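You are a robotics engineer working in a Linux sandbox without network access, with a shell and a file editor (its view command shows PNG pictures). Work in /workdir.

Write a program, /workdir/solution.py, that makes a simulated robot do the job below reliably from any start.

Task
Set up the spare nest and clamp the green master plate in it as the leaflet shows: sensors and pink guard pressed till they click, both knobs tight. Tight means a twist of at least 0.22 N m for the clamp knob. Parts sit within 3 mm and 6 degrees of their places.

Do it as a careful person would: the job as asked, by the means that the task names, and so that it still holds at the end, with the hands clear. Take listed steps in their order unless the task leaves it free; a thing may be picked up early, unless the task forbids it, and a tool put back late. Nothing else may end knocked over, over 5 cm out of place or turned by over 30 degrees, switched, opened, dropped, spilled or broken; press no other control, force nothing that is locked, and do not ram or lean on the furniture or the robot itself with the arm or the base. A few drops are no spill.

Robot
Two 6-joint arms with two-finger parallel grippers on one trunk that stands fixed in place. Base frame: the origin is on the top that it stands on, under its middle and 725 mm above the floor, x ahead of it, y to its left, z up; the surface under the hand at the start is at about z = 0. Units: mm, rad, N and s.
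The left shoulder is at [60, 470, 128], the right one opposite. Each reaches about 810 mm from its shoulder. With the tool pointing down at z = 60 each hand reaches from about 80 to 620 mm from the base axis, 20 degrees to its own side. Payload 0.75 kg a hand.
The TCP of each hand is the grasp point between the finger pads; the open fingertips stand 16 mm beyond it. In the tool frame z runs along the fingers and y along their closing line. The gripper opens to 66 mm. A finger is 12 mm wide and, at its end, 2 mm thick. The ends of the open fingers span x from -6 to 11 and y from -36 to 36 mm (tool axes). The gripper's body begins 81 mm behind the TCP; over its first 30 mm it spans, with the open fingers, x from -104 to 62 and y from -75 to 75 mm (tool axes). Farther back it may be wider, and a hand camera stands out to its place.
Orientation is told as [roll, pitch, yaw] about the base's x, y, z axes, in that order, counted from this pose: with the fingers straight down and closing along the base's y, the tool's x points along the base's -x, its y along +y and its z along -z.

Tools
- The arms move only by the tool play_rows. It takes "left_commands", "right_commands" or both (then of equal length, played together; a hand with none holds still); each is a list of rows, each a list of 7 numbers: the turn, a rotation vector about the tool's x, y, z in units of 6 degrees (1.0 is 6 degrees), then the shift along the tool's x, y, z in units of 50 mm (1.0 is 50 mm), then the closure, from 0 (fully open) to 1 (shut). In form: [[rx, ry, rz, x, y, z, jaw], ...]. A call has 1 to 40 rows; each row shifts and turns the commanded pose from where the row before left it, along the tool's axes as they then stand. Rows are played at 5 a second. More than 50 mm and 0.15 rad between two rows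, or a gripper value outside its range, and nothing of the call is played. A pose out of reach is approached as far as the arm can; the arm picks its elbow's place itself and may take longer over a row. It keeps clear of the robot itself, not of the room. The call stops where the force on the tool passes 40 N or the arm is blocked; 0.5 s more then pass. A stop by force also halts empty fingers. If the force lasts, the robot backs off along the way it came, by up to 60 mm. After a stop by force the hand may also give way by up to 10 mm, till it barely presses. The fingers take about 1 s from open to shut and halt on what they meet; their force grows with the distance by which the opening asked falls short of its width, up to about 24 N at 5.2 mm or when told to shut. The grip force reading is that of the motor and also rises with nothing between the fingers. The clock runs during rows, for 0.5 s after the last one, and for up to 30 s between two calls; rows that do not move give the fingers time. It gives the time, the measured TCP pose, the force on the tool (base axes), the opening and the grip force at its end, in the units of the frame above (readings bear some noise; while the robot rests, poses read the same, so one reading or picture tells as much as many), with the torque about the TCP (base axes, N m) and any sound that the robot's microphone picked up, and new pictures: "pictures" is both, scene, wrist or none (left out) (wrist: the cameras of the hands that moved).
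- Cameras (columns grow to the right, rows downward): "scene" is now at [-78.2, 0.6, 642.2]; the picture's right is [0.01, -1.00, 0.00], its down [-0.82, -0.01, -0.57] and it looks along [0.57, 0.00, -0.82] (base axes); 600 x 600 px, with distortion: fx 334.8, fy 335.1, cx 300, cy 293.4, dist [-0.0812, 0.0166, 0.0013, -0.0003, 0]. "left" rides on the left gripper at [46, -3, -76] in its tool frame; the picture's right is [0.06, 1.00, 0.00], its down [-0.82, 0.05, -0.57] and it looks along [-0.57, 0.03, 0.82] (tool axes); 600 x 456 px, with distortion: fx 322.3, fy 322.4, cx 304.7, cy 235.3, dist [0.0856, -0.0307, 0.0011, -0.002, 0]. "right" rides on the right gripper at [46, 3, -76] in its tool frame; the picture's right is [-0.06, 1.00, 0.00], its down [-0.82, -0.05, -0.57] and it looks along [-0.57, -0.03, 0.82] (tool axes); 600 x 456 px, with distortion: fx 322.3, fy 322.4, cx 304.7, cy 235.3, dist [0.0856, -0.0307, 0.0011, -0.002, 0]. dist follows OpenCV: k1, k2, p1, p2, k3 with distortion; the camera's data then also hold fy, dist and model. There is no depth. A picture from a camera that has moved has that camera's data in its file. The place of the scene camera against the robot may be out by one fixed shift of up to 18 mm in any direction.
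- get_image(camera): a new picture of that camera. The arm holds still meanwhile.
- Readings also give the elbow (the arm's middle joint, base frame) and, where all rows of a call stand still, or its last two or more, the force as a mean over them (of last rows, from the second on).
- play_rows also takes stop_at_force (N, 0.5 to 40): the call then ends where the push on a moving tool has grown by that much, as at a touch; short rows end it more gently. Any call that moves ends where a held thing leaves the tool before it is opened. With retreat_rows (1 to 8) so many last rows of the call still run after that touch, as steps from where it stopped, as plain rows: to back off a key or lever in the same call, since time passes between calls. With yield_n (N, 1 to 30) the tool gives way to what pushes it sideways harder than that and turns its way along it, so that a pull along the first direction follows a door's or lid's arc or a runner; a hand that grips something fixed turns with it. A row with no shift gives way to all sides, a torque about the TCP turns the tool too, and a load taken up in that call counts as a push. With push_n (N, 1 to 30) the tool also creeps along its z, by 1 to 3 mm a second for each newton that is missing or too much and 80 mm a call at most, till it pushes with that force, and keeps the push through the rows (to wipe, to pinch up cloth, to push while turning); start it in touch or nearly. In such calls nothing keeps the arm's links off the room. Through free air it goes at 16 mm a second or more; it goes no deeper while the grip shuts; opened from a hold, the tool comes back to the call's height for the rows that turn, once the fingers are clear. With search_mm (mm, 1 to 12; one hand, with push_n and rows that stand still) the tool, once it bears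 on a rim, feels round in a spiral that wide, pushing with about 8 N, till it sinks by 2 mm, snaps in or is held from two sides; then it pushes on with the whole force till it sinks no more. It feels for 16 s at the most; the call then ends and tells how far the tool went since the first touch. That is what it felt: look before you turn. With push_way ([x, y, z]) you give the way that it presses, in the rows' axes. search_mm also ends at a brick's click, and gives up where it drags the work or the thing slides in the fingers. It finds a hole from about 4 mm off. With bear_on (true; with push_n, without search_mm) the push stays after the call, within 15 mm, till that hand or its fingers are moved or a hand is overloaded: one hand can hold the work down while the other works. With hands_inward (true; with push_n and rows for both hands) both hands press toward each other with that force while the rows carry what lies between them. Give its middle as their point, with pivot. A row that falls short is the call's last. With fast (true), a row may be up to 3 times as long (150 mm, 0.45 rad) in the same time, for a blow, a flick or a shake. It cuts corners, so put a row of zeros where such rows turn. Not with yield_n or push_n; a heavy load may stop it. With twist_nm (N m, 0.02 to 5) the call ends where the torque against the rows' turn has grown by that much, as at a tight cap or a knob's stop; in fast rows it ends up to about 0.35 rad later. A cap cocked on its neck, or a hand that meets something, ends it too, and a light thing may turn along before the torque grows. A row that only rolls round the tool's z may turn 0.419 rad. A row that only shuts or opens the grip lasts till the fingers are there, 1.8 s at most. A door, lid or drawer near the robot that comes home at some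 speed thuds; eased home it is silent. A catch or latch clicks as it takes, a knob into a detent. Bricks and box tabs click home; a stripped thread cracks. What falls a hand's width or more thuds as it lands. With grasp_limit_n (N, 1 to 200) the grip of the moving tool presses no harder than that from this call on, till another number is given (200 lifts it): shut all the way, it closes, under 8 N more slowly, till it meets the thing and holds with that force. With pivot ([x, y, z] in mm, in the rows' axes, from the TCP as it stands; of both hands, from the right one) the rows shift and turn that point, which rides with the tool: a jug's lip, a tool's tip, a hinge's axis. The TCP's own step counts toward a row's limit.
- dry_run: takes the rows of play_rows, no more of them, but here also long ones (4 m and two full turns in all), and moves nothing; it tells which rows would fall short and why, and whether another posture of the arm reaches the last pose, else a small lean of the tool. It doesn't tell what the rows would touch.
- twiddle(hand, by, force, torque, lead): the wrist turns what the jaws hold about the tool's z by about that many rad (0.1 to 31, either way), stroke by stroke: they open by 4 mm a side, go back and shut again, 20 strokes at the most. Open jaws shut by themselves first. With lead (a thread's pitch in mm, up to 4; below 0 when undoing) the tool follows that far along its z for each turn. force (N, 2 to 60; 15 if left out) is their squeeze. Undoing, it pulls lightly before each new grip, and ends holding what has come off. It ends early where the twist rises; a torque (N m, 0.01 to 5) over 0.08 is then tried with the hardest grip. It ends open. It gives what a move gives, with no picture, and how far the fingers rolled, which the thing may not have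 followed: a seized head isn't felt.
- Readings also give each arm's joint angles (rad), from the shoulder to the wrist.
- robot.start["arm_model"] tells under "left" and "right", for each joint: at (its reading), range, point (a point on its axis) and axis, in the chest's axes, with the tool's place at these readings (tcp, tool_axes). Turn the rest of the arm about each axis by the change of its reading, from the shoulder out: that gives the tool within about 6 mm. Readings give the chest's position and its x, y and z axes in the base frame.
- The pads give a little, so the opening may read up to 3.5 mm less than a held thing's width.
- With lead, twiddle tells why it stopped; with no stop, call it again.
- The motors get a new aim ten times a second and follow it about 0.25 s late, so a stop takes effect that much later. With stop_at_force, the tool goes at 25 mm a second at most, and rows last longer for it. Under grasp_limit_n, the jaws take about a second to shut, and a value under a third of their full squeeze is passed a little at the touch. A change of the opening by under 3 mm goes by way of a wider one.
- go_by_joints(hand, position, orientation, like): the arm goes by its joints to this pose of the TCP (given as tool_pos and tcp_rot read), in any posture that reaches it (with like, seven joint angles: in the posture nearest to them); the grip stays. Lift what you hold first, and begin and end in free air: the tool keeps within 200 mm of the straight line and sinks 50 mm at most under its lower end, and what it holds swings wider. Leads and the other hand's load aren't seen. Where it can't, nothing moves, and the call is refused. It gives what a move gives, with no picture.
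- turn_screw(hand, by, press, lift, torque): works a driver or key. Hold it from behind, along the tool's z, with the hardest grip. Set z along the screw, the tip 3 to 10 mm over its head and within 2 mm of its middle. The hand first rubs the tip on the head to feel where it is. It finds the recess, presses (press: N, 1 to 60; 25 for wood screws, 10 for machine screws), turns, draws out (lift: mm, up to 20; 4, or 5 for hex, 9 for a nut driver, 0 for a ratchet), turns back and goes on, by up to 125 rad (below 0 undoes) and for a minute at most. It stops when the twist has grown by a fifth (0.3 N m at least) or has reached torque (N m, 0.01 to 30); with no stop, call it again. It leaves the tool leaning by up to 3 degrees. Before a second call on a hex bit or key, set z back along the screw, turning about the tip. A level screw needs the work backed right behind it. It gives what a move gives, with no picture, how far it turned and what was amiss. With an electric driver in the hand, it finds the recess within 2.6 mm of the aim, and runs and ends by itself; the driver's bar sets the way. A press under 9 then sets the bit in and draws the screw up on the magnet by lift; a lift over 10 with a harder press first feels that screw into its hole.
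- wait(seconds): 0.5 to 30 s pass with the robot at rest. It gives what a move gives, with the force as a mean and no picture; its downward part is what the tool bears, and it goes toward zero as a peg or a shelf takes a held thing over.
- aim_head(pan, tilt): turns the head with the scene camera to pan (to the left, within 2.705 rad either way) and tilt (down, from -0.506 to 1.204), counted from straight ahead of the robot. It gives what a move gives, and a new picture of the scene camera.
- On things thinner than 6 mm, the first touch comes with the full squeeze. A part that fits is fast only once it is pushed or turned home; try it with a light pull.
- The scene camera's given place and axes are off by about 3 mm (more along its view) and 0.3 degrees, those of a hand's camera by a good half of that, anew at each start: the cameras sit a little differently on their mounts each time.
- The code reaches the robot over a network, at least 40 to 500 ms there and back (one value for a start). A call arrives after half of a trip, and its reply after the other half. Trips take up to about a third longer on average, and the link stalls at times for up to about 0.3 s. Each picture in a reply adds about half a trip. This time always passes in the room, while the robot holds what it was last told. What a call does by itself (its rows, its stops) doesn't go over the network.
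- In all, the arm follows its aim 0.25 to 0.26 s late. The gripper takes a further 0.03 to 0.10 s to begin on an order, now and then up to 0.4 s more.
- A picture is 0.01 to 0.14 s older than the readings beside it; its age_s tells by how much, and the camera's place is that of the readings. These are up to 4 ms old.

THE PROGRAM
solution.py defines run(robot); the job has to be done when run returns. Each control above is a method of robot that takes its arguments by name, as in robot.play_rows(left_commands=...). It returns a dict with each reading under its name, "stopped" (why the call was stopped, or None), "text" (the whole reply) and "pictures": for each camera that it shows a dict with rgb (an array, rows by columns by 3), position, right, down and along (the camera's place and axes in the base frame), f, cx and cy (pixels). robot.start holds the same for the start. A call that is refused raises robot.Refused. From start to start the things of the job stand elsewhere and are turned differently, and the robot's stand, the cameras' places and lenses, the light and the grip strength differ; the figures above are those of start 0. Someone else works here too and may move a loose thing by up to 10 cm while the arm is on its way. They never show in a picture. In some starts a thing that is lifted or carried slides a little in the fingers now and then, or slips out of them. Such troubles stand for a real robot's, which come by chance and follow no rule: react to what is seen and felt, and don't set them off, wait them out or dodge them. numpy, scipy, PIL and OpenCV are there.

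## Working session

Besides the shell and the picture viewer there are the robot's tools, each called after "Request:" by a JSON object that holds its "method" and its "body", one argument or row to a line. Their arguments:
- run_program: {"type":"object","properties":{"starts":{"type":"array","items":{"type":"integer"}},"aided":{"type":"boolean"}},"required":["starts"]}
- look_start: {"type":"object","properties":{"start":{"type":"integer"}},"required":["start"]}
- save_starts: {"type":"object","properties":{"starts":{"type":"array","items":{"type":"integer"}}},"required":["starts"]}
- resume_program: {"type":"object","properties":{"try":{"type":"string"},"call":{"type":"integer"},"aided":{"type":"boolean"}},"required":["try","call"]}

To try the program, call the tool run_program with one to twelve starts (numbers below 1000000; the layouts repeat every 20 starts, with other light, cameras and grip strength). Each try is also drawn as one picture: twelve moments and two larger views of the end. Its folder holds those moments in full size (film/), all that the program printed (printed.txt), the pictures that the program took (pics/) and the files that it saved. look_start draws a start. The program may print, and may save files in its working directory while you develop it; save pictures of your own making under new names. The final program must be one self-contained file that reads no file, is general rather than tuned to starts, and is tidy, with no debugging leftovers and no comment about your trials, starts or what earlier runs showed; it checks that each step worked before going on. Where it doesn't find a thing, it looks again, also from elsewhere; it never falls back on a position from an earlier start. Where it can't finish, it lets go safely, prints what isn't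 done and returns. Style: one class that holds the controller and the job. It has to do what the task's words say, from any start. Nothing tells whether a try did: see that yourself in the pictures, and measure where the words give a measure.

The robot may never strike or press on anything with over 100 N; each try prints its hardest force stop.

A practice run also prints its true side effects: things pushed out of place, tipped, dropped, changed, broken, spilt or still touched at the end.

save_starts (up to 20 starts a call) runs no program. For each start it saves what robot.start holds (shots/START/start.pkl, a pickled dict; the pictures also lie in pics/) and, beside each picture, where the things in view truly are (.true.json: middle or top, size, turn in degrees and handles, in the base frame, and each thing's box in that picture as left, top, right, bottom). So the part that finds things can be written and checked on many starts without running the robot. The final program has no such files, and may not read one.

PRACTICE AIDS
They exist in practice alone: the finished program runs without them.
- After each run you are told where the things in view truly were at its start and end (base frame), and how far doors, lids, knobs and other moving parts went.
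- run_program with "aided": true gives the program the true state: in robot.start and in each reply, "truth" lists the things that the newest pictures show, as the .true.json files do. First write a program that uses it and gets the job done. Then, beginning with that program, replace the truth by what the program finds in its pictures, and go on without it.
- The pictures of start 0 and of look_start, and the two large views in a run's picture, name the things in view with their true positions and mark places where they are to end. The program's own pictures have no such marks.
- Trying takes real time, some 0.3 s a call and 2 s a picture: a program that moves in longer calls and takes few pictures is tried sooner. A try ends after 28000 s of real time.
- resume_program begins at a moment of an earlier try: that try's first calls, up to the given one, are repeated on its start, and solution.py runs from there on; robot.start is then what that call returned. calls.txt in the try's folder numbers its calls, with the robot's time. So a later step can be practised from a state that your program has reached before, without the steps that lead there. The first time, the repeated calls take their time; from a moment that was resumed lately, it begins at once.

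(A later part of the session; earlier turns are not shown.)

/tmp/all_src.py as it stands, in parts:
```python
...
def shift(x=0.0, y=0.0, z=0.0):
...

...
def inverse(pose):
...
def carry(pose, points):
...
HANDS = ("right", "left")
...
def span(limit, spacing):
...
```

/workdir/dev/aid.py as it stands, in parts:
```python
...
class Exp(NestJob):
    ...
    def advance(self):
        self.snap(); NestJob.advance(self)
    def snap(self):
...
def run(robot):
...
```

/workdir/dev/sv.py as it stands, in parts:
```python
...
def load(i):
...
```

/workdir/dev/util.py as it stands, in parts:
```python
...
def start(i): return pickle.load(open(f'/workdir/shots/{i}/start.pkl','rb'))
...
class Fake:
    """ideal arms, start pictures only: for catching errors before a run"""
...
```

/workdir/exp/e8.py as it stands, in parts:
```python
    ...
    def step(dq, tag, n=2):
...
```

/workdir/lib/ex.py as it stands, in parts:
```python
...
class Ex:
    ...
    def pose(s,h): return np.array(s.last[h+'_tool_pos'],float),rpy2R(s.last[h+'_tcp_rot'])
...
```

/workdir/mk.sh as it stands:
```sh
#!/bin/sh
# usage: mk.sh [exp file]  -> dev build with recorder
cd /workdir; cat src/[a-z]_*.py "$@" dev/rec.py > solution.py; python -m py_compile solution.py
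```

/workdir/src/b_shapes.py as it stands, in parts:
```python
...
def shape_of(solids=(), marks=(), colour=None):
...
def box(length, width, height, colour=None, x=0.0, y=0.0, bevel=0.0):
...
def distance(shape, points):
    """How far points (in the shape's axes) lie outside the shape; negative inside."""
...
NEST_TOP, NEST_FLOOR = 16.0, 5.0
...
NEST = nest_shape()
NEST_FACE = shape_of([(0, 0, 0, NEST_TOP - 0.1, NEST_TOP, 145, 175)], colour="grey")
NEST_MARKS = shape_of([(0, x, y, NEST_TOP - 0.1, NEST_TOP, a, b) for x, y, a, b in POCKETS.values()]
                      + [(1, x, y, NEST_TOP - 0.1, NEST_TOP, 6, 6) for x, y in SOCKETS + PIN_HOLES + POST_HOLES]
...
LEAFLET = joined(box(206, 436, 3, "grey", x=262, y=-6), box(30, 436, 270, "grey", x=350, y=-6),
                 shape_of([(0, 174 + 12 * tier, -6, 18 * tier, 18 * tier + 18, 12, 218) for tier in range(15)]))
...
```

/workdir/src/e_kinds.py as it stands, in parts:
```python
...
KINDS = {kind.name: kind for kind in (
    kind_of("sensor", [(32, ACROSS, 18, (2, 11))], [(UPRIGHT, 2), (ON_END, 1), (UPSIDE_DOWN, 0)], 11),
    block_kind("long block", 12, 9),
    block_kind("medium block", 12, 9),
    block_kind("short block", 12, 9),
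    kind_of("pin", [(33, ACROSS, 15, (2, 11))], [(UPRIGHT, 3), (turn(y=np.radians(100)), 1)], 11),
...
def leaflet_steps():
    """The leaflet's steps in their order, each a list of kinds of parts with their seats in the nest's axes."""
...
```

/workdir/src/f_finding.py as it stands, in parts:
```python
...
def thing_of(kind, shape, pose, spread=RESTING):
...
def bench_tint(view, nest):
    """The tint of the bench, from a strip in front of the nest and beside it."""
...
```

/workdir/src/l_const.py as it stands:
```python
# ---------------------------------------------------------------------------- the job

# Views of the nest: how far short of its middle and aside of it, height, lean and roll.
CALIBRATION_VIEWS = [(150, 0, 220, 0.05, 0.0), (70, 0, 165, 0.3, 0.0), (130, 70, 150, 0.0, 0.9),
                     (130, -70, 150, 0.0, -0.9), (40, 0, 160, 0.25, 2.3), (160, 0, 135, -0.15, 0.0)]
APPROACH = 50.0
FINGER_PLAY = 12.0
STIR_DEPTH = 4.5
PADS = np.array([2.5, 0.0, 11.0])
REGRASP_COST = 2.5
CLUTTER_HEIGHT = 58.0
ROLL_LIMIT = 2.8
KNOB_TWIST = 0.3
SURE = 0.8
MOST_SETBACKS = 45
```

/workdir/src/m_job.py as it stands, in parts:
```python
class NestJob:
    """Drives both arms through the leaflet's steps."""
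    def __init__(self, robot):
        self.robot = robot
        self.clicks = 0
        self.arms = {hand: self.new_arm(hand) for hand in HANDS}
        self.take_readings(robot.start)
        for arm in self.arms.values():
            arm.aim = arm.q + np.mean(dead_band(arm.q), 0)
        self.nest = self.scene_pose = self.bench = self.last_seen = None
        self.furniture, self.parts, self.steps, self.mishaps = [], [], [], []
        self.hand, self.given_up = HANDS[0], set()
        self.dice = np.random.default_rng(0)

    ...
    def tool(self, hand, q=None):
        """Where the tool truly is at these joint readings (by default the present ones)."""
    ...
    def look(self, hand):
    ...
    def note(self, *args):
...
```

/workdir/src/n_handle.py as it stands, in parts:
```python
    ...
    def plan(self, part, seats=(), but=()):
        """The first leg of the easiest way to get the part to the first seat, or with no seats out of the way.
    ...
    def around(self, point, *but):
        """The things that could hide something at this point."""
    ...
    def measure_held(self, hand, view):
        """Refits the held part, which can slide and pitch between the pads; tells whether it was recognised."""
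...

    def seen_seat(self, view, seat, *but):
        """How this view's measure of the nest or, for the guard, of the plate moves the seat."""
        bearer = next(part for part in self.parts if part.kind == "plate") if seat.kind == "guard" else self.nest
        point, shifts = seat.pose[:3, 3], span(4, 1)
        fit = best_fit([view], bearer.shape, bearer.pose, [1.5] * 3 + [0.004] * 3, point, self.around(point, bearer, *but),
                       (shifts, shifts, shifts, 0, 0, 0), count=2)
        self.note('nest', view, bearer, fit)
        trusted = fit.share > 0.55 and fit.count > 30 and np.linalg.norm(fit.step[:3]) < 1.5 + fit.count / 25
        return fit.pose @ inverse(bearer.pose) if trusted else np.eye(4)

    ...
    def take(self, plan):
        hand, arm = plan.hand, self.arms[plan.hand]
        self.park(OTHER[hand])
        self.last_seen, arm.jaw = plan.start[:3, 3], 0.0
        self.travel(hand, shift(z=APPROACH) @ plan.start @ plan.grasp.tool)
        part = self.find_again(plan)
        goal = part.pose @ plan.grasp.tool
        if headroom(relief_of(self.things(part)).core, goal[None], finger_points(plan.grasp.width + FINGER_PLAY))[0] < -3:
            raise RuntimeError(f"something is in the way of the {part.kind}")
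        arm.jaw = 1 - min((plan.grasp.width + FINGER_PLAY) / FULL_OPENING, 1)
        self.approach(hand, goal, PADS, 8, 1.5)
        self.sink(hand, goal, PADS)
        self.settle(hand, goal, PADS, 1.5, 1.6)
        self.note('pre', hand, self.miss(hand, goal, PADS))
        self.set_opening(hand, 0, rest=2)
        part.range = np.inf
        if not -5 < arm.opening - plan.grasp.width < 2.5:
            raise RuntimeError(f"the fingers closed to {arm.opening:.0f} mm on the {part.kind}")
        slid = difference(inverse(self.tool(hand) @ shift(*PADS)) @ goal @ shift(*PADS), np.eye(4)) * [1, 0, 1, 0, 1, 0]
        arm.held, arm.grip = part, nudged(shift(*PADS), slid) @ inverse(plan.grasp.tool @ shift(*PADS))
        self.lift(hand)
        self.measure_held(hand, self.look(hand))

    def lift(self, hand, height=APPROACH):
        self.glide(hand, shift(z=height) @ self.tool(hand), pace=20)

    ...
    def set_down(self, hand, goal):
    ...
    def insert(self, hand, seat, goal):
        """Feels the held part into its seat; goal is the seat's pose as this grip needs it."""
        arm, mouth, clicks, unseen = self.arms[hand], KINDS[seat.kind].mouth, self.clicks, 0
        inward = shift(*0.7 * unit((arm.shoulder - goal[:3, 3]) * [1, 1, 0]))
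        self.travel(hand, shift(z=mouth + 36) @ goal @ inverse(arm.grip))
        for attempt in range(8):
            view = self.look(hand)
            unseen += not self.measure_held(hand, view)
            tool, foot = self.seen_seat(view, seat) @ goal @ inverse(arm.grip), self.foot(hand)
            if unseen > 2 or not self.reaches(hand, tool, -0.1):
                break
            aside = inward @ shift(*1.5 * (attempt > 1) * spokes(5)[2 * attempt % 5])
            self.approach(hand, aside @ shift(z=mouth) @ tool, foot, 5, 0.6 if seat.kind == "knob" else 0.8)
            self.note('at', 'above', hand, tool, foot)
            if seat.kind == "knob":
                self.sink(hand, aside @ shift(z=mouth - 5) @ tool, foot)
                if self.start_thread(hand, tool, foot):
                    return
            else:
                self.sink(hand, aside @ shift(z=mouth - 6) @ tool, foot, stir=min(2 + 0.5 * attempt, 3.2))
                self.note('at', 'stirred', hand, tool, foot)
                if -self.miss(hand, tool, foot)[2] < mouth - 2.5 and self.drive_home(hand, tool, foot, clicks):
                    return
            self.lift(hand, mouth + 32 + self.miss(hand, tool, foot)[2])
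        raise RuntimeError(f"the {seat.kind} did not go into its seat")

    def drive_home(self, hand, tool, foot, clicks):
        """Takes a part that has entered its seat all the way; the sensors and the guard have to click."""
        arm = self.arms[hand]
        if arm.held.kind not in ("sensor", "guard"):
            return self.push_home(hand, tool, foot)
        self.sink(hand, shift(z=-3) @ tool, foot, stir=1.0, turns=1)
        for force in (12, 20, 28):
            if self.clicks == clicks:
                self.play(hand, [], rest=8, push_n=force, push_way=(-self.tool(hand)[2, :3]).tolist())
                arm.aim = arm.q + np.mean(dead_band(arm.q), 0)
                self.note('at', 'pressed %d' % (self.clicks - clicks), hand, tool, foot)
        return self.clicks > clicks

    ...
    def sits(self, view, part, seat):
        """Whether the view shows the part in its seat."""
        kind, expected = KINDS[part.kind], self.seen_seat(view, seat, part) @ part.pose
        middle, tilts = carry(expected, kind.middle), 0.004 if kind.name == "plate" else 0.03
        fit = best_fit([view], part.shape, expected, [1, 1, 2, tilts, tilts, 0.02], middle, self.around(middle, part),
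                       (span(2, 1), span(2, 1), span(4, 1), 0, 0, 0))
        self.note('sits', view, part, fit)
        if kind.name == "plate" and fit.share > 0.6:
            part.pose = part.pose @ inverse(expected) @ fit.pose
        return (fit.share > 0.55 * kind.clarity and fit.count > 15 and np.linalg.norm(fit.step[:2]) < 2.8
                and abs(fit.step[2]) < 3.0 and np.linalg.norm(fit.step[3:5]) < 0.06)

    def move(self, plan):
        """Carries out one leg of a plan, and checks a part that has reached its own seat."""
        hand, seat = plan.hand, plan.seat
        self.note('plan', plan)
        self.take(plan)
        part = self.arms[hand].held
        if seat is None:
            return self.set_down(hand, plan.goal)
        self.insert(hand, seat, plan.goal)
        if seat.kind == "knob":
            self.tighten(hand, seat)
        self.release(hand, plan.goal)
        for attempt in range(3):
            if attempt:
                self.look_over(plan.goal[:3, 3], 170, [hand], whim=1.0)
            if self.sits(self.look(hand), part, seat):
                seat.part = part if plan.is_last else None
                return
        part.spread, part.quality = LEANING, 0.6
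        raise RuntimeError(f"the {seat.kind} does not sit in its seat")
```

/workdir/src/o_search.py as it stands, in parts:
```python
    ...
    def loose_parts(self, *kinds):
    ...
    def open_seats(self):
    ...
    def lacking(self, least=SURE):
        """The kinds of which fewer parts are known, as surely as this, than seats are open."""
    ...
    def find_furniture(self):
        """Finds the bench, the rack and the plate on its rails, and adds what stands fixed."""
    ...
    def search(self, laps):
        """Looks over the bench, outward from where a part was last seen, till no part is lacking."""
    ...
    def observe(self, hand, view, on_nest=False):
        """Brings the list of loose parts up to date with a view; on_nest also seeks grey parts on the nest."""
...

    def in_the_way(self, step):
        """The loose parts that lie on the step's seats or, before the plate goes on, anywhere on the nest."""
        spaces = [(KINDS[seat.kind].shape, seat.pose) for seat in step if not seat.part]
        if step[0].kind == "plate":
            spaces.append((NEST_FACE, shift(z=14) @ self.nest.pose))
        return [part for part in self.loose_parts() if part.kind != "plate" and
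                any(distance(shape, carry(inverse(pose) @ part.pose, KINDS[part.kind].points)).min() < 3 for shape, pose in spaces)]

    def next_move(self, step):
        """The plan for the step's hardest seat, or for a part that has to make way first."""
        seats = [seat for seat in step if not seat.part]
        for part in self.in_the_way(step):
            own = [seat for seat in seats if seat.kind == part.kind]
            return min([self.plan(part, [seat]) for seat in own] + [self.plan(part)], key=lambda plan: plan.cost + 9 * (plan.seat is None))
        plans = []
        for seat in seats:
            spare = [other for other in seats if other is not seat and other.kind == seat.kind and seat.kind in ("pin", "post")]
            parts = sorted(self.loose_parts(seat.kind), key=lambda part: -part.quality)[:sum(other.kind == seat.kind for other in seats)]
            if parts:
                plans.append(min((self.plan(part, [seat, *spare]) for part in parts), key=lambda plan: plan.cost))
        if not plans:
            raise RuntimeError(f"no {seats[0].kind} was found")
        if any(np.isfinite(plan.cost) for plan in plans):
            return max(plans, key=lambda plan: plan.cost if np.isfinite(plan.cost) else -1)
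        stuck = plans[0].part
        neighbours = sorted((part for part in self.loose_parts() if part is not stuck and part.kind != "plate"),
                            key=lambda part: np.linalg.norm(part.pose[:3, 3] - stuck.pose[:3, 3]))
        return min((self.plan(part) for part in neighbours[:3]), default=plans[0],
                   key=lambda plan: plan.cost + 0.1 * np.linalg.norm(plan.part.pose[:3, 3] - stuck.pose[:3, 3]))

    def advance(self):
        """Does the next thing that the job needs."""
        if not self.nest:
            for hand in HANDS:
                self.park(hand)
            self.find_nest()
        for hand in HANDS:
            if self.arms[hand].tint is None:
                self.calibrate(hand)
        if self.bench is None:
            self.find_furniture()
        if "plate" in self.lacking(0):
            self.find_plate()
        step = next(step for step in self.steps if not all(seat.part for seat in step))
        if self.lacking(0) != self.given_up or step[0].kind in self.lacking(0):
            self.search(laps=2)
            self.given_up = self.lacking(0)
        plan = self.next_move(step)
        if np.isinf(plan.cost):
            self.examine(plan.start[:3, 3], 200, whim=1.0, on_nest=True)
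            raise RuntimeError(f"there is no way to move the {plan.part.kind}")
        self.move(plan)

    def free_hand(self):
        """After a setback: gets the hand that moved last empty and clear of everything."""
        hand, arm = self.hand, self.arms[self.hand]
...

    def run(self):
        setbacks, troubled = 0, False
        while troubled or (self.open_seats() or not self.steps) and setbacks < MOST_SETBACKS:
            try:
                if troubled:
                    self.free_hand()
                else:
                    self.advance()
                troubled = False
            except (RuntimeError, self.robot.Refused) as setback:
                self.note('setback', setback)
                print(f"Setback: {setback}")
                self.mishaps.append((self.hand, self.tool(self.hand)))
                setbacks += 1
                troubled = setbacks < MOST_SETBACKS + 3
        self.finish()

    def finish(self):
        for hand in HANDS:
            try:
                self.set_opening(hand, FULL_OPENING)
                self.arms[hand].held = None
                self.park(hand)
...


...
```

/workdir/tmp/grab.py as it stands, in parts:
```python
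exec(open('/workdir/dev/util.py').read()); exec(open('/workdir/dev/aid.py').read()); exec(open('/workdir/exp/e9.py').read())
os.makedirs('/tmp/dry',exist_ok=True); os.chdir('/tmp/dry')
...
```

```bash
cd /workdir; python - <<'E'
def rep(a,b):
    global s
    assert s.count(a)==1,a
    s=s.replace(a,b)
s=open('src/n_handle.py').read()
rep('def seen_seat(self, view, seat, *but):','def seen_seat(self, view, seat):')
rep('self.around(point, bearer, *but)','self.around(point, bearer)')
rep('self.seen_seat(view, seat, part)','self.seen_seat(view, seat)')
rep('''        if kind.name == "plate" and fit.share > 0.6:
            part.pose = part.pose @ inverse(expected) @ fit.pose
''','')
rep('''        self.lift(hand)
        self.measure_held(hand, self.look(hand))

    def lift''','''
    def lift''')
rep('''        part = self.arms[hand].held
        if seat is None:
            return self.set_down(hand, plan.goal)
        self.insert(hand, seat, plan.goal)
''','''        part = self.arms[hand].held
        is_on_stud = seat and seat.kind == "knob" and np.linalg.norm(part.pose[:3, 3] - seat.pose[:3, 3]) < 10
        if not is_on_stud:
            self.lift(hand)
            self.measure_held(hand, self.look(hand))
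            if not seat:
                return self.set_down(hand, plan.goal)
            self.insert(hand, seat, plan.goal)
''')
rep('''            if self.sits(self.look(hand), part, seat):
''','''            if self.sits(self.look(hand), part, seat) or seat.kind in CLICKING:
''')
rep('not in ("sensor", "guard"):','not in CLICKING:')
rep('''seat.pose[:3, 3], span(4, 1)''','''seat.pose[:3, 3], span(4, 1)''')
rep('''                and abs(fit.step[2]) < 3.0 and''','''                and abs(fit.step[2]) < (5.0 if kind.name == "knob" else 3.0) and''')
open('src/n_handle.py','w').write(s)
s=open('src/l_const.py').read()
rep('SURE = 0.8\n','SURE = 0.8\nCLICKING = ("sensor", "guard")\n')
open('src/l_const.py','w').write(s)
s=open('src/o_search.py').read()
rep('(NEST_FACE, shift(z=14) @ self.nest.pose)','(box(280, 340, 60), shift(z=NEST_TOP + 4) @ self.nest.pose)')
rep('''        for part in self.in_the_way(step):
            own''','''        for part in self.in_the_way(step)[:1]:
            own''')
rep('''            if parts:
                plans.append(min((self.plan(part, [seat, *spare]) for part in parts), key=lambda plan: plan.cost))
        if not plans:
            raise RuntimeError(f"no {seats[0].kind} was found")
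''','''            plans.append(min((self.plan(part, [seat, *spare]) for part in parts), key=lambda plan: plan.cost))
''')
rep('''        """Does the next thing that the job needs."""''','''        """Does the next thing that the job needs; tells whether there is more that can be done."""''')
rep('''        if self.lacking(0) != self.given_up or step[0].kind in self.lacking(0):
            self.search(laps=2)
            self.given_up = self.lacking(0)
''','''        needed = {seat.kind for seat in step if not seat.part}
        if self.lacking(0) - (self.not_found - needed):
            self.search(laps=4 if self.lacking(0) & needed and self.not_found else 2)
            if self.lacking(0) & needed & self.not_found:
                return False
            self.not_found = self.lacking(0)
            return True
''')
rep('''        self.move(plan)

''','''        self.move(plan)
        return bool(self.open_seats())

''')
i,k=s.index('    def run(self):'),s.index('    def finish')
s=s[:i]+'''    def run(self):
        going_on, troubled = True, False
        while (going_on or troubled) and len(self.mishaps) < MOST_SETBACKS + 3:
            try:
                if troubled:
                    self.free_hand()
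                    going_on, troubled = len(self.mishaps) < MOST_SETBACKS, False
                else:
                    going_on = self.advance()
            except (RuntimeError, self.robot.Refused) as setback:
                self.note('setback', setback)
                print(f"Setback: {setback}")
                self.mishaps.append((self.hand, self.tool(self.hand)))
                troubled = True
        self.finish()

'''+s[k:]
open('src/o_search.py','w').write(s)
s=open('src/m_job.py').read()
s=s.replace('given_up','not_found')
open('src/m_job.py','w').write(s)
s=open('dev/aid.py').read()
rep('self.snap(); NestJob.advance(self)','self.snap(); return NestJob.advance(self)')
open('dev/aid.py','w').write(s)
E
cat > dev/dry.py <<'E'
exec(open('/workdir/dev/sv.py').read()); exec(open('/workdir/dev/aid.py').read())
i=int(sys.argv[1]); D=load(i); r=Fake(i)
os.makedirs('/tmp/dry',exist_ok=True); os.chdir('/tmp/dry'); os.system('rm -f *')
class R(Fake):
    def play_rows(s,**k):
        o=Fake.play_rows(s,**k)
        for h in HANDS:
            if j.arms[h].jaw==1 or k.get(h+'_commands',[[0]*7])[-1][6]==1: o[h+'_grip_width']=W[0]-1
        if 'push_n' in k: o['heard']=['snap']
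        o['stopped']='torque' if 'twist_nm' in k else None; o['time_s']=s.rows*.2+s.n*.6; s.last=o
        return o
r=R(i); W=[0]; j=Exp(r); j.find_nest=lambda:0
j.nest=thing_of('nest',NEST,D.S['nest'].pose); j.scene_pose=D.S['scene_pose']; j.furniture=[j.nest,thing_of('leaflet',LEAFLET,j.nest.pose)]
j.steps=[[SimpleNamespace(kind=k,pose=j.nest.pose@p,part=None) for k,p in st] for st in leaflet_steps()]
r.start['pictures']['scene']=D.scene; j.find_furniture()
for h in HANDS: j.arms[h].tint=np.median(np.concatenate([bench_tint(k.view,j.nest) for k in D.K if k.hand==h]),0)
for k in D.K: j.observe(k.hand,k.view)
j.observe=lambda *a:0
j.search(1)
def fit_shape(views,shape,expected,*a,**k): return SimpleNamespace(pose=expected,share=1.,count=100,step=np.zeros(6))
best_fit=fit_shape
dbg_draw=lambda *a:0
_t=j.take
def take(p): W[0]=p.grasp.width; _t(p)
j.take=take; _s=j.start_thread; j.start_thread=lambda *a:_s(*a) or True
_r=j.roll
def roll(h,a,opening=0.,**o):
    x=_r(h,a,opening,**o)
    if o: j.arms[h].q[5]=0
    return x
j.roll=roll
t0=time.time(); j.run(); print('calls',r.n,'rows',r.rows,'cpu',time.time()-t0); os.system('egrep "PLAN|SETB" notes.txt | cut -c1-170')
E
OMP_NUM_THREADS=1 timeout 550 python -u dev/dry.py 17 2>&1 | tail -60
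```

```text
Traceback (most recent call last):
  File "/workdir/dev/dry.py", line 32, in <module>
    t0=time.time(); j.run(); print('calls',r.n,'rows',r.rows,'cpu',time.time()-t0); os.system('egrep "PLAN|SETB" notes.txt | cut -c1-170')
                    ~~~~~^^
  File "/tmp/all_src.py", line 1787, in run
    going_on = self.advance()
  File "<string>", line 21, in advance
  File "<string>", line 23, in snap
_pickle.PicklingError: Can't pickle <function <lambda> at 0x7f5c015605e0>: attribute lookup <lambda> on __main__ failed
```

```bash
cd /workdir; sed -i 's/^dbg_draw=lambda \*a:0/dbg_draw=lambda *a:0; j.snap=lambda:0/' dev/dry.py; OMP_NUM_THREADS=1 timeout 570 python -u dev/dry.py 17 2>&1 | tail -60
```

```text
The nest is set up and the plate is clamped.
calls 505 rows 3634 cpu 41.75782656669617
2 PLAN sensor right cost 1.0 lean 15 15 w 18 [ 311. -423.   -0.] [444.  10.   5.] seat True t 2 cpu 52
22 PLAN guard right cost 2.8 lean 0 0 w 25.5 [ 303. -173.    0.] [ 130. -160.    0.] rest True t 39 cpu 54
36 PLAN sensor right cost 12.9 lean 15 15 w 18 [ 276. -135.    9.] [ 161. -319.    9.] rest False t 63 cpu 54
50 PLAN sensor right cost 7.0 lean 55 35 w 18 [ 161. -319.    9.] [359.  19.   5.] seat True t 84 cpu 55
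68 PLAN long block right cost 3.4 lean 0 0 w 14.0 [ 596. -428.   50.] [120.  40.  50.] rest False t 120 cpu 58
82 PLAN short block right cost 2.9 lean 25 25 w 22.0 [  94. -271.    0.] [331. 132.   4.] seat True t 148 cpu 60
99 PLAN long block left cost 0.7 lean 5 5 w 14.0 [120.  40.   0.] [498. 110.   4.] seat True t 180 cpu 61
117 PLAN medium block left cost 0.4 lean 5 5 w 18.0 [233.   7.  50.] [415. 122.  54.] seat True t 219 cpu 62
134 PLAN pin right cost 1.1 lean 15 15 w 15 [ 245. -192.   -0.] [504. -41.   5.] seat True t 254 cpu 65
152 PLAN pin right cost 0.6 lean 10 10 w 15 [ 396. -260.   -0.] [292.  75.   5.] seat True t 290 cpu 67
169 PLAN pin right cost 12.5 lean 5 5 w 15 [ 581. -328.   16.] [ 135. -284.   16.] rest False t 321 cpu 68
183 PLAN pin right cost 8.1 lean 55 45 w 15 [ 135. -284.   16.] [293. -42.   5.] seat True t 350 cpu 69
200 PLAN post right cost 8.8 lean 30 30 w 16 [ 542. -365.    5.] [536.  15.   5.] seat False t 385 cpu 71
217 PLAN post left cost 2.5 lean 25 25 w 16 [536.  15.   5.] [536.  15.   5.] seat True t 420 cpu 73
235 PLAN post right cost 17.7 lean 50 40 w 16 [ 541. -307.    5.] [89. 58.  8.] rest False t 456 cpu 73
250 PLAN post left cost 9.8 lean 50 40 w 16 [89. 58.  8.] [536. 105.   5.] seat True t 488 cpu 75
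268 PLAN pillar right cost 4.2 lean 0 0 w 24.0 [ 329. -481.   43.] [120.  40.  43.] rest False t 530 cpu 78
283 PLAN pillar left cost 1.4 lean 0 0 w 24.0 [120.  40.  43.] [418. 199.  59.] seat True t 561 cpu 82
305 PLAN pillar right cost 9.6 lean 50 50 w 53.0 [ 649. -232.   43.] [419. -90.  59.] seat True t 613 cpu 83
326 PLAN plate left cost 0.3 lean 0 0 w 8 [418. 382.  42.] [413.  54.  54.] seat True t 664 cpu 84
344 PLAN finger left cost 0.5 lean 0 0 w 22 [136. -39.  10.] [418. 187.  69.] seat True t 700 cpu 86
362 PLAN finger right cost 0.7 lean 0 0 w 22 [ 377. -318.    0.] [419. -77.  59.] seat True t 737 cpu 86
381 PLAN collar right cost 3.1 lean 0 0 w 22 [ 261. -357.    9.] [160. -20.   9.] rest False t 777 cpu 88
395 PLAN collar left cost 0.3 lean 0 0 w 22 [160. -20.   9.] [418. 187.  78.] seat True t 802 cpu 89
413 PLAN collar right cost 0.3 lean 0 0 w 22 [ 207. -245.    9.] [419. -77.  78.] seat True t 840 cpu 90
431 PLAN knob left cost 0.6 lean 0 0 w 34 [176. 117.  -0.] [418. 187.  78.] seat True t 875 cpu 92
457 PLAN knob right cost 0.5 lean 0 0 w 34 [ 277. -270.    0.] [419. -77.  78.] seat True t 930 cpu 93
483 PLAN guard left cost 1.3 lean 15 15 w 25.5 [ 130. -160.    0.] [413.  54.  61.] seat True t 983 cpu 93
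```

```bash
cd /workdir; python - <<'E'
s=open('src/o_search.py').read()
i,k=s.index('    def in_the_way'),s.index("        if any(np.isfinite(plan.cost)")
s=s[:i]+'''    def in_the_way(self, seat):
        """The loose parts that lie on the seat or, for the plate, anywhere on the nest."""
        shape, pose = (NEST_SPACE, self.nest.pose) if seat.kind == "plate" else (KINDS[seat.kind].shape, seat.pose)
        return [part for part in self.loose_parts()
                if part.kind != "plate" and distance(shape, carry(inverse(pose) @ part.pose, KINDS[part.kind].points)).min() < 3]

    def next_move(self, seats):
        """The plan for the hardest of these seats, or for a part that has to make way first."""
        plans = []
        for seat in seats:
            parts, alike = self.in_the_way(seat), [other for other in seats if other.kind == seat.kind]
            if parts and (parts[0].kind != seat.kind or seat.kind == "knob"):
                return self.plan(parts[0], [seat] * (parts[0].kind == seat.kind))
            spare = [other for other in alike if other is not seat and seat.kind in ("pin", "post") and not self.in_the_way(other)]
            parts = parts or sorted(self.loose_parts(seat.kind), key=lambda part: -part.quality)[:len(alike)]
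            plans.append(min((self.plan(part, [seat, *spare]) for part in parts), key=lambda plan: plan.cost))
'''+s[k:]
a='''        step = next(step for step in self.steps if not all(seat.part for seat in step))
        needed = {seat.kind for seat in step if not seat.part}
'''
assert a in s
s=s.replace(a,'''        seats = next(filter(None, ([seat for seat in step if not seat.part] for step in self.steps)))
        needed = {seat.kind for seat in seats}
''').replace('self.next_move(step)','self.next_move(seats)')
open('src/o_search.py','w').write(s)
s=open('src/b_shapes.py').read()
s=s.replace('NEST_MARKS =','NEST_SPACE = shape_of([(0, 0, 0, NEST_TOP + 4, 80, 140, 170)])\nNEST_MARKS =')
open('src/b_shapes.py','w').write(s)
E
OMP_NUM_THREADS=1 timeout 570 python -u dev/dry.py 17 2>&1 | grep -A1 'post\|calls\|Error'; ./mk.sh dev/aid.py
```

```text
calls 489 rows 3468 cpu 40.349974393844604
2 PLAN sensor right cost 1.0 lean 15 15 w 18 [ 311. -423.   -0.] [444.  10.   5.] seat True t 2 cpu 45
--
200 PLAN post right cost 8.8 lean 30 30 w 16 [ 542. -365.    5.] [536.  15.   5.] seat False t 385 cpu 63
217 PLAN post left cost 2.5 lean 25 25 w 16 [536.  15.   5.] [536. 105.   5.] seat True t 420 cpu 65
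235 PLAN post right cost 3.8 lean 30 30 w 16 [ 541. -307.    5.] [536.  15.   5.] seat True t 456 cpu 65
253 PLAN pillar right cost 4.2 lean 0 0 w 24.0 [ 329. -481.   43.] [120.  40.  43.] rest False t 492 cpu 68
```

Request:
{"method": "run_program", "body": {
  "starts": [0,2,3,6,8,9]
}}

```text
start 0: the program did not end by itself; ended at 14969 s after 8317 calls; force stops 5, the hardest at 41 N; side effects: none; picture: runs/019_start0/film.png
truly, at the start (base frame, mm): nest pin middle [276.0, -388.0, 29.0], turned 64.0 degrees; nest pin middle [235.0, -103.0, 29.0], turned 138.0 degrees; nest pin middle [329.0, -303.0, 29.0], turned 164.0 degrees; guide post middle [533.0, -311.0, 41.0], turned -90.0 degrees; guide post middle [533.0, -369.0, 41.0], turned -90.0 degrees; long rest block middle [322.0, -223.0, 25.0], turned 94.0 degrees; medium rest block middle [286.0, -473.0, 25.0], turned 49.0 degrees; short rest block middle [619.0, -430.0, 25.0], turned -171.0 degrees; clamp pillar middle [183.0, -129.0, 22.0], turned 99.0 degrees; clamp finger middle [92.0, -129.0, 5.0], turned -132.0 degrees; brass collar middle [505.0, -500.0, 5.0], turned -103.0 degrees; clamp pillar middle [191.0, 154.0, 22.0], turned 174.0 degrees; clamp finger middle [119.0, -275.0, 5.0], turned 72.0 degrees; brass collar middle [667.0, -221.0, 5.0], turned 161.0 degrees; green master plate middle [366.0, 380.0, 48.0], turned -90.0 degrees; orange sensor middle [326.0, -403.0, 23.0], turned -132.0 degrees
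truly, at the end (base frame, mm): nest pin middle [284.0, 72.0, 34.0], turned 107.0 degrees; nest pin middle [284.0, -45.0, 34.0], turned -168.0 degrees; guide post middle [528.0, 10.0, 41.0], turned -44.0 degrees; guide post middle [528.0, 100.0, 41.0], turned 0.0 degrees; medium rest block middle [407.0, 118.0, 29.0], turned 90.0 degrees; short rest block middle [323.0, 128.0, 29.0], turned -91.0 degrees; clamp pillar middle [409.0, -94.0, 38.0], turned 90.0 degrees; clamp finger middle [410.0, 183.0, 64.0], turned 90.0 degrees; brass collar middle [409.0, -81.0, 74.0], turned -44.0 degrees; clamp pillar middle [410.0, 194.0, 38.0], turned 90.0 degrees; clamp finger middle [410.0, -84.0, 64.0], turned -90.0 degrees; brass collar middle [667.0, -221.0, 5.0], turned 161.0 degrees; green master plate middle [356.0, 49.0, 62.0], turned -90.0 degrees; clamp knob middle [146.0, -7.0, 14.0], turned -102.0 degrees; clamp knob middle [160.0, 56.0, 14.0], turned -90.0 degrees; pink boss guard middle [166.0, -205.0, 11.0], turned -2.0 degrees
Setback: the fingers closed to 0 mm on the guard

start 2: the program ran to its end; ended at 3748 s after 1412 calls; force stops 5, the hardest at 60 N; side effects: none; picture: runs/019_start2/film.png
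truly, at the start (base frame, mm): nest pin middle [171.0, -102.0, 29.0], turned -37.0 degrees; nest pin middle [413.0, -491.0, 29.0], turned 135.0 degrees; nest pin middle [414.0, -433.0, 29.0], turned 119.0 degrees; guide post middle [533.0, -311.0, 41.0], turned -90.0 degrees; guide post middle [533.0, -369.0, 41.0], turned -90.0 degrees; long rest block middle [319.0, -234.0, 25.0], turned 134.0 degrees; medium rest block middle [371.0, -338.0, 25.0], turned -21.0 degrees; short rest block middle [213.0, -182.0, 25.0], turned -165.0 degrees; clamp pillar middle [165.0, -12.0, 22.0], turned -147.0 degrees; clamp finger middle [244.0, -270.0, 5.0], turned -93.0 degrees; brass collar middle [323.0, -396.0, 5.0], turned 119.0 degrees; clamp pillar middle [263.0, -364.0, 22.0], turned 120.0 degrees; clamp finger middle [79.0, -205.0, 5.0], turned -9.0 degrees; brass collar middle [601.0, -422.0, 5.0], turned 21.0 degrees; green master plate middle [366.0, 380.0, 48.0], turned -90.0 degrees; orange sensor middle [361.0, -157.0, 23.0], turned 54.0 degrees
truly, at the end (base frame, mm): nest pin middle [171.0, -102.0, 29.0], turned -37.0 degrees; nest pin middle [413.0, -491.0, 29.0], turned 135.0 degrees; nest pin middle [414.0, -433.0, 29.0], turned 119.0 degrees; guide post middle [533.0, -311.0, 41.0], turned -90.0 degrees; guide post middle [533.0, -369.0, 41.0], turned -90.0 degrees; long rest block middle [131.0, 98.0, 25.0], turned -90.0 degrees; medium rest block middle [371.0, -338.0, 25.0], turned -21.0 degrees; short rest block middle [213.0, -182.0, 25.0], turned -165.0 degrees; clamp pillar middle [165.0, -12.0, 22.0], turned -147.0 degrees; clamp finger middle [244.0, -270.0, 5.0], turned -93.0 degrees; brass collar middle [323.0, -396.0, 5.0], turned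 119.0 degrees; clamp pillar middle [263.0, -364.0, 22.0], turned 120.0 degrees; clamp finger middle [79.0, -205.0, 5.0], turned -9.0 degrees; brass collar middle [601.0, -422.0, 5.0], turned 21.0 degrees; green master plate middle [366.0, 380.0, 48.0], turned -90.0 degrees; orange sensor middle [435.0, 5.0, 28.0], turned 54.0 degrees
Setback: the right arm was stopped: stopped in row 10 (right hand): the arm was blocked (hand on something outside); the commanded pose is now the measured one
Setback: the medium block no longer lies as it did
Setback: the right arm was stopped: stopped in row 8 (right hand): the force on the tool passed its limit at 40 N (the readings are from after the stop); the commanded pose is now the measured one
Setback: the right arm was stopped: stopped in row 5 (right hand): the force on the tool passed its limit at 60 N (the readings are from after the stop); the commanded pose is now the measured one
Setback: the left arm was stopped: stopped in row 21 (left hand): the force on the tool passed its limit at 40 N (the readings are from after the stop); the commanded pose is now the measured one
Setback: the right arm was stopped: stopped in row 7 (right hand): the force on the tool passed its limit at 40 N (the readings are from after the stop); the commanded pose is now the measured one
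Setback: the left arm was stopped: stopped in row 28 (left hand): the force on the tool passed its limit at 40 N (the readings are from after the stop); the commanded pose is now the measured one
Not done: long block, medium block, short block, pin, pin, pin, post, post, pillar, pillar, plate, finger, finger, collar, collar, knob, knob, guard

start 3: the program ran to its end; ended at 2196 s after 759 calls; force stops 0; side effects: none; picture: runs/019_start3/film.png
truly, at the start (base frame, mm): nest pin middle [355.0, -260.0, 29.0], turned -97.0 degrees; nest pin middle [158.0, -124.0, 29.0], turned -54.0 degrees; nest pin middle [380.0, -407.0, 29.0], turned -102.0 degrees; guide post middle [533.0, -311.0, 41.0], turned -90.0 degrees; guide post middle [533.0, -369.0, 41.0], turned -90.0 degrees; long rest block middle [337.0, -182.0, 25.0], turned 95.0 degrees; medium rest block middle [556.0, -434.0, 25.0], turned -155.0 degrees; short rest block middle [190.0, -411.0, 25.0], turned 132.0 degrees; clamp pillar middle [358.0, -336.0, 22.0], turned -151.0 degrees; clamp finger middle [188.0, -185.0, 5.0], turned -26.0 degrees; brass collar middle [159.0, -291.0, 5.0], turned 15.0 degrees; clamp pillar middle [110.0, -40.0, 22.0], turned 173.0 degrees; clamp finger middle [201.0, 40.0, 5.0], turned 55.0 degrees; brass collar middle [384.0, -476.0, 5.0], turned 52.0 degrees; green master plate middle [366.0, 380.0, 48.0], turned -90.0 degrees; orange sensor middle [386.0, -178.0, 23.0], turned -77.0 degrees
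truly, at the end (base frame, mm): nest pin middle [284.0, 72.0, 34.0], turned -67.0 degrees; nest pin middle [284.0, -45.0, 34.0], turned -68.0 degrees; guide post middle [528.0, 10.0, 41.0], turned -42.0 degrees; guide post middle [527.0, 101.0, 41.0], turned -13.0 degrees; clamp pillar middle [409.0, -94.0, 38.0], turned -90.0 degrees; clamp finger middle [411.0, -83.0, 64.0], turned -91.0 degrees; brass collar middle [410.0, 182.0, 74.0], turned 45.0 degrees; clamp pillar middle [410.0, 194.0, 38.0], turned 88.0 degrees; clamp finger middle [411.0, 184.0, 64.0], turned 90.0 degrees; brass collar middle [410.0, -83.0, 74.0], turned 35.0 degrees; green master plate middle [357.0, 49.0, 62.0], turned -90.0 degrees; clamp knob middle [227.0, 131.0, 14.0], turned 150.0 degrees; clamp knob middle [410.0, 182.0, 92.0], turned -85.0 degrees; pink boss guard middle [165.0, -216.0, 11.0], turned -168.0 degrees
Setback: the right arm was stopped: stopped in row 22 (right hand): the arm was blocked (arm near the robot's body); the commanded pose is now the measured one
Setback: the collar no longer lies as it did
Setback: the knob no longer lies as it did
Not done: knob, guard

start 6: the program ran to its end; ended at 4076 s after 1267 calls; force stops 4, the hardest at 46 N; side effects: nest knob on the floor; picture: runs/019_start6/film.png
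truly, at the start (base frame, mm): nest pin middle [580.0, -191.0, 29.0], turned 156.0 degrees; nest pin middle [219.0, -165.0, 29.0], turned -109.0 degrees; nest pin middle [342.0, -180.0, 29.0], turned -110.0 degrees; guide post middle [533.0, -311.0, 41.0], turned -90.0 degrees; guide post middle [533.0, -369.0, 41.0], turned -90.0 degrees; long rest block middle [375.0, -396.0, 25.0], turned -16.0 degrees; medium rest block middle [213.0, -450.0, 25.0], turned -67.0 degrees; short rest block middle [478.0, -517.0, 25.0], turned -177.0 degrees; clamp pillar middle [133.0, -354.0, 22.0], turned -172.0 degrees; clamp finger middle [170.0, 49.0, 5.0], turned 53.0 degrees; brass collar middle [303.0, -354.0, 5.0], turned -118.0 degrees; clamp pillar middle [48.0, -178.0, 22.0], turned 27.0 degrees; clamp finger middle [266.0, -223.0, 5.0], turned 17.0 degrees; brass collar middle [276.0, -308.0, 5.0], turned -99.0 degrees; green master plate middle [366.0, 380.0, 48.0], turned -90.0 degrees; orange sensor middle [446.0, -144.0, 23.0], turned 90.0 degrees
truly, at the end (base frame, mm): nest pin middle [284.0, -45.0, 34.0], turned 139.0 degrees; nest pin middle [284.0, 72.0, 34.0], turned -80.0 degrees; guide post middle [527.0, 10.0, 41.0], turned -61.0 degrees; guide post middle [528.0, 100.0, 41.0], turned -149.0 degrees; long rest block middle [490.0, 105.0, 29.0], turned 90.0 degrees; medium rest block middle [407.0, 118.0, 29.0], turned -90.0 degrees; short rest block middle [323.0, 128.0, 29.0], turned -90.0 degrees; clamp pillar middle [410.0, -94.0, 38.0], turned 91.0 degrees; clamp finger middle [410.0, 183.0, 64.0], turned 89.0 degrees; brass collar middle [410.0, -81.0, 74.0], turned -104.0 degrees; clamp pillar middle [410.0, 194.0, 38.0], turned 89.0 degrees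; clamp finger middle [411.0, -83.0, 64.0], turned -90.0 degrees; brass collar middle [409.0, 182.0, 74.0], turned -72.0 degrees; green master plate middle [356.0, 49.0, 62.0], turned -90.0 degrees; clamp knob middle [374.0, -770.0, -710.0], turned 176.0 degrees; clamp knob middle [410.0, 182.0, 92.0], turned 168.0 degrees
Setback: the right arm was stopped: stopped in row 12 (right hand): the arm was blocked (arm near the robot's body); the commanded pose is now the measured one
Setback: the left arm was stopped: stopped in row 8 (left hand): the force on the tool passed its limit at 46 N (the readings are from after the stop); the commanded pose is now the measured one
Setback: the right arm was stopped: stopped in row 7 (right hand): the force on the tool passed its limit at 40 N (the readings are from after the stop); the commanded pose is now the measured one
Setback: the right arm was stopped: stopped in row 7 (right hand): the force on the tool passed its limit at 42 N (the readings are from after the stop); the commanded pose is now the measured one
Setback: the right arm was stopped: stopped in row 5 (right hand): the held thing left the tool; the commanded pose is now the measured one
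Setback: the left arm was stopped: stopped in row 8 (left hand): the force on the tool passed its limit at 40 N (the readings are from after the stop); the commanded pose is now the measured one
Not done: knob, guard

start 8: the program ran to its end; ended at 1490 s after 683 calls; force stops 1, the hardest at 40 N; side effects: none; picture: runs/019_start8/film.png
truly, at the start (base frame, mm): nest pin middle [213.0, -297.0, 29.0], turned -105.0 degrees; nest pin middle [638.0, -379.0, 29.0], turned -115.0 degrees; nest pin middle [619.0, -241.0, 29.0], turned -97.0 degrees; guide post middle [533.0, -311.0, 41.0], turned -90.0 degrees; guide post middle [533.0, -369.0, 41.0], turned -90.0 degrees; long rest block middle [411.0, -153.0, 25.0], turned 30.0 degrees; medium rest block middle [210.0, -126.0, 25.0], turned -68.0 degrees; short rest block middle [405.0, -474.0, 25.0], turned 6.0 degrees; clamp pillar middle [309.0, -301.0, 22.0], turned 94.0 degrees; clamp finger middle [219.0, -439.0, 5.0], turned -167.0 degrees; brass collar middle [304.0, -214.0, 5.0], turned 142.0 degrees; clamp pillar middle [376.0, -299.0, 22.0], turned -42.0 degrees; clamp finger middle [74.0, -133.0, 5.0], turned -15.0 degrees; brass collar middle [135.0, -229.0, 5.0], turned -73.0 degrees; green master plate middle [366.0, 380.0, 48.0], turned -90.0 degrees; orange sensor middle [619.0, -198.0, 23.0], turned -77.0 degrees
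truly, at the end (base frame, mm): nest pin middle [284.0, 71.0, 34.0], turned -116.0 degrees; nest pin middle [284.0, -46.0, 34.0], turned 70.0 degrees; guide post middle [528.0, 10.0, 41.0], turned -41.0 degrees; guide post middle [528.0, 100.0, 41.0], turned -13.0 degrees; clamp pillar middle [409.0, -94.0, 38.0], turned 90.0 degrees; clamp finger middle [411.0, -83.0, 64.0], turned -91.0 degrees; brass collar middle [410.0, 182.0, 74.0], turned -173.0 degrees; clamp pillar middle [409.0, 194.0, 38.0], turned 91.0 degrees; clamp finger middle [410.0, 183.0, 64.0], turned 90.0 degrees; brass collar middle [410.0, -82.0, 74.0], turned -89.0 degrees; green master plate middle [357.0, 49.0, 62.0], turned -90.0 degrees; clamp knob middle [410.0, 182.0, 92.0], turned -123.0 degrees; clamp knob middle [410.0, -82.0, 92.0], turned -108.0 degrees; pink boss guard middle [405.0, 49.0, 69.0], turned -48.0 degrees
Setback: the left arm was stopped: stopped in row 7 (left hand): the force on the tool passed its limit at 40 N (the readings are from after the stop); the commanded pose is now the measured one
The nest is set up and the plate is clamped.

start 9: the program did not end by itself; ended at 16729 s after 8101 calls; force stops 46, the hardest at 50 N; side effects: nest finger is still touched; nest finger does not stay where it was left; picture: runs/019_start9/film.png
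truly, at the start (base frame, mm): nest pin middle [660.0, -170.0, 29.0], turned -157.0 degrees; nest pin middle [348.0, -271.0, 29.0], turned 170.0 degrees; nest pin middle [659.0, -328.0, 29.0], turned 47.0 degrees; guide post middle [533.0, -311.0, 41.0], turned -90.0 degrees; guide post middle [533.0, -369.0, 41.0], turned -90.0 degrees; long rest block middle [110.0, 66.0, 25.0], turned 85.0 degrees; medium rest block middle [154.0, -116.0, 25.0], turned 153.0 degrees; short rest block middle [393.0, -446.0, 25.0], turned -91.0 degrees; clamp pillar middle [55.0, -177.0, 22.0], turned 76.0 degrees; clamp finger middle [216.0, -469.0, 5.0], turned 176.0 degrees; brass collar middle [266.0, -194.0, 5.0], turned -155.0 degrees; clamp pillar middle [271.0, -412.0, 22.0], turned -173.0 degrees; clamp finger middle [342.0, -183.0, 5.0], turned -142.0 degrees; brass collar middle [513.0, -435.0, 5.0], turned 9.0 degrees; green master plate middle [366.0, 380.0, 48.0], turned -90.0 degrees; orange sensor middle [332.0, -393.0, 23.0], turned 149.0 degrees
truly, at the end (base frame, mm): nest pin middle [660.0, -170.0, 29.0], turned -157.0 degrees; nest pin middle [495.0, -45.0, 34.0], turned -159.0 degrees; guide post middle [137.0, 234.0, 8.0], turned 180.0 degrees; guide post middle [146.0, -58.0, 8.0], turned 179.0 degrees; long rest block middle [490.0, 105.0, 29.0], turned 90.0 degrees; medium rest block middle [407.0, 118.0, 29.0], turned -90.0 degrees; short rest block middle [323.0, 128.0, 29.0], turned -90.0 degrees; clamp pillar middle [55.0, -177.0, 22.0], turned 76.0 degrees; clamp finger middle [186.0, 28.0, 50.0], turned -30.0 degrees; brass collar middle [127.0, 64.0, 5.0], turned -110.0 degrees; clamp pillar middle [107.0, 2.0, 22.0], turned -135.0 degrees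; clamp finger middle [331.0, -149.0, 5.0], turned 18.0 degrees; brass collar middle [115.0, -289.0, 5.0], turned 87.0 degrees; green master plate middle [366.0, 380.0, 48.0], turned -90.0 degrees; orange sensor middle [435.0, 5.0, 28.0], turned 171.0 degrees; clamp knob middle [209.0, 281.0, 14.0], turned 146.0 degrees
Setback: the right arm was stopped: stopped in row 12 (right hand): the held thing left the tool; the commanded pose is now the measured one
Setback: there is no way to move the long block
Setback: there is no way to move the long block
Setback: there is no way to move the long block
Setback: there is no way to move the long block
Setback: there is no way to move the long block
Setback: there is no way to move the long block
Setback: there is no way to move the long block
Setback: the fingers closed to 31 mm on the finger
Setback: the right arm was stopped: stopped in row 11 (right hand): the held thing left the tool; the commanded pose is now the measured one
Setback: the finger has slipped out of the fingers
Setback: the right arm was stopped: stopped in row 6 (right hand): the held thing left the tool; the commanded pose is now the measured one
Setback: the finger has slipped out of the fingers
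Setback: the right arm was stopped: stopped in row 6 (right hand): the held thing left the tool; the commanded pose is now the measured one
Setback: the finger has slipped out of the fingers
```

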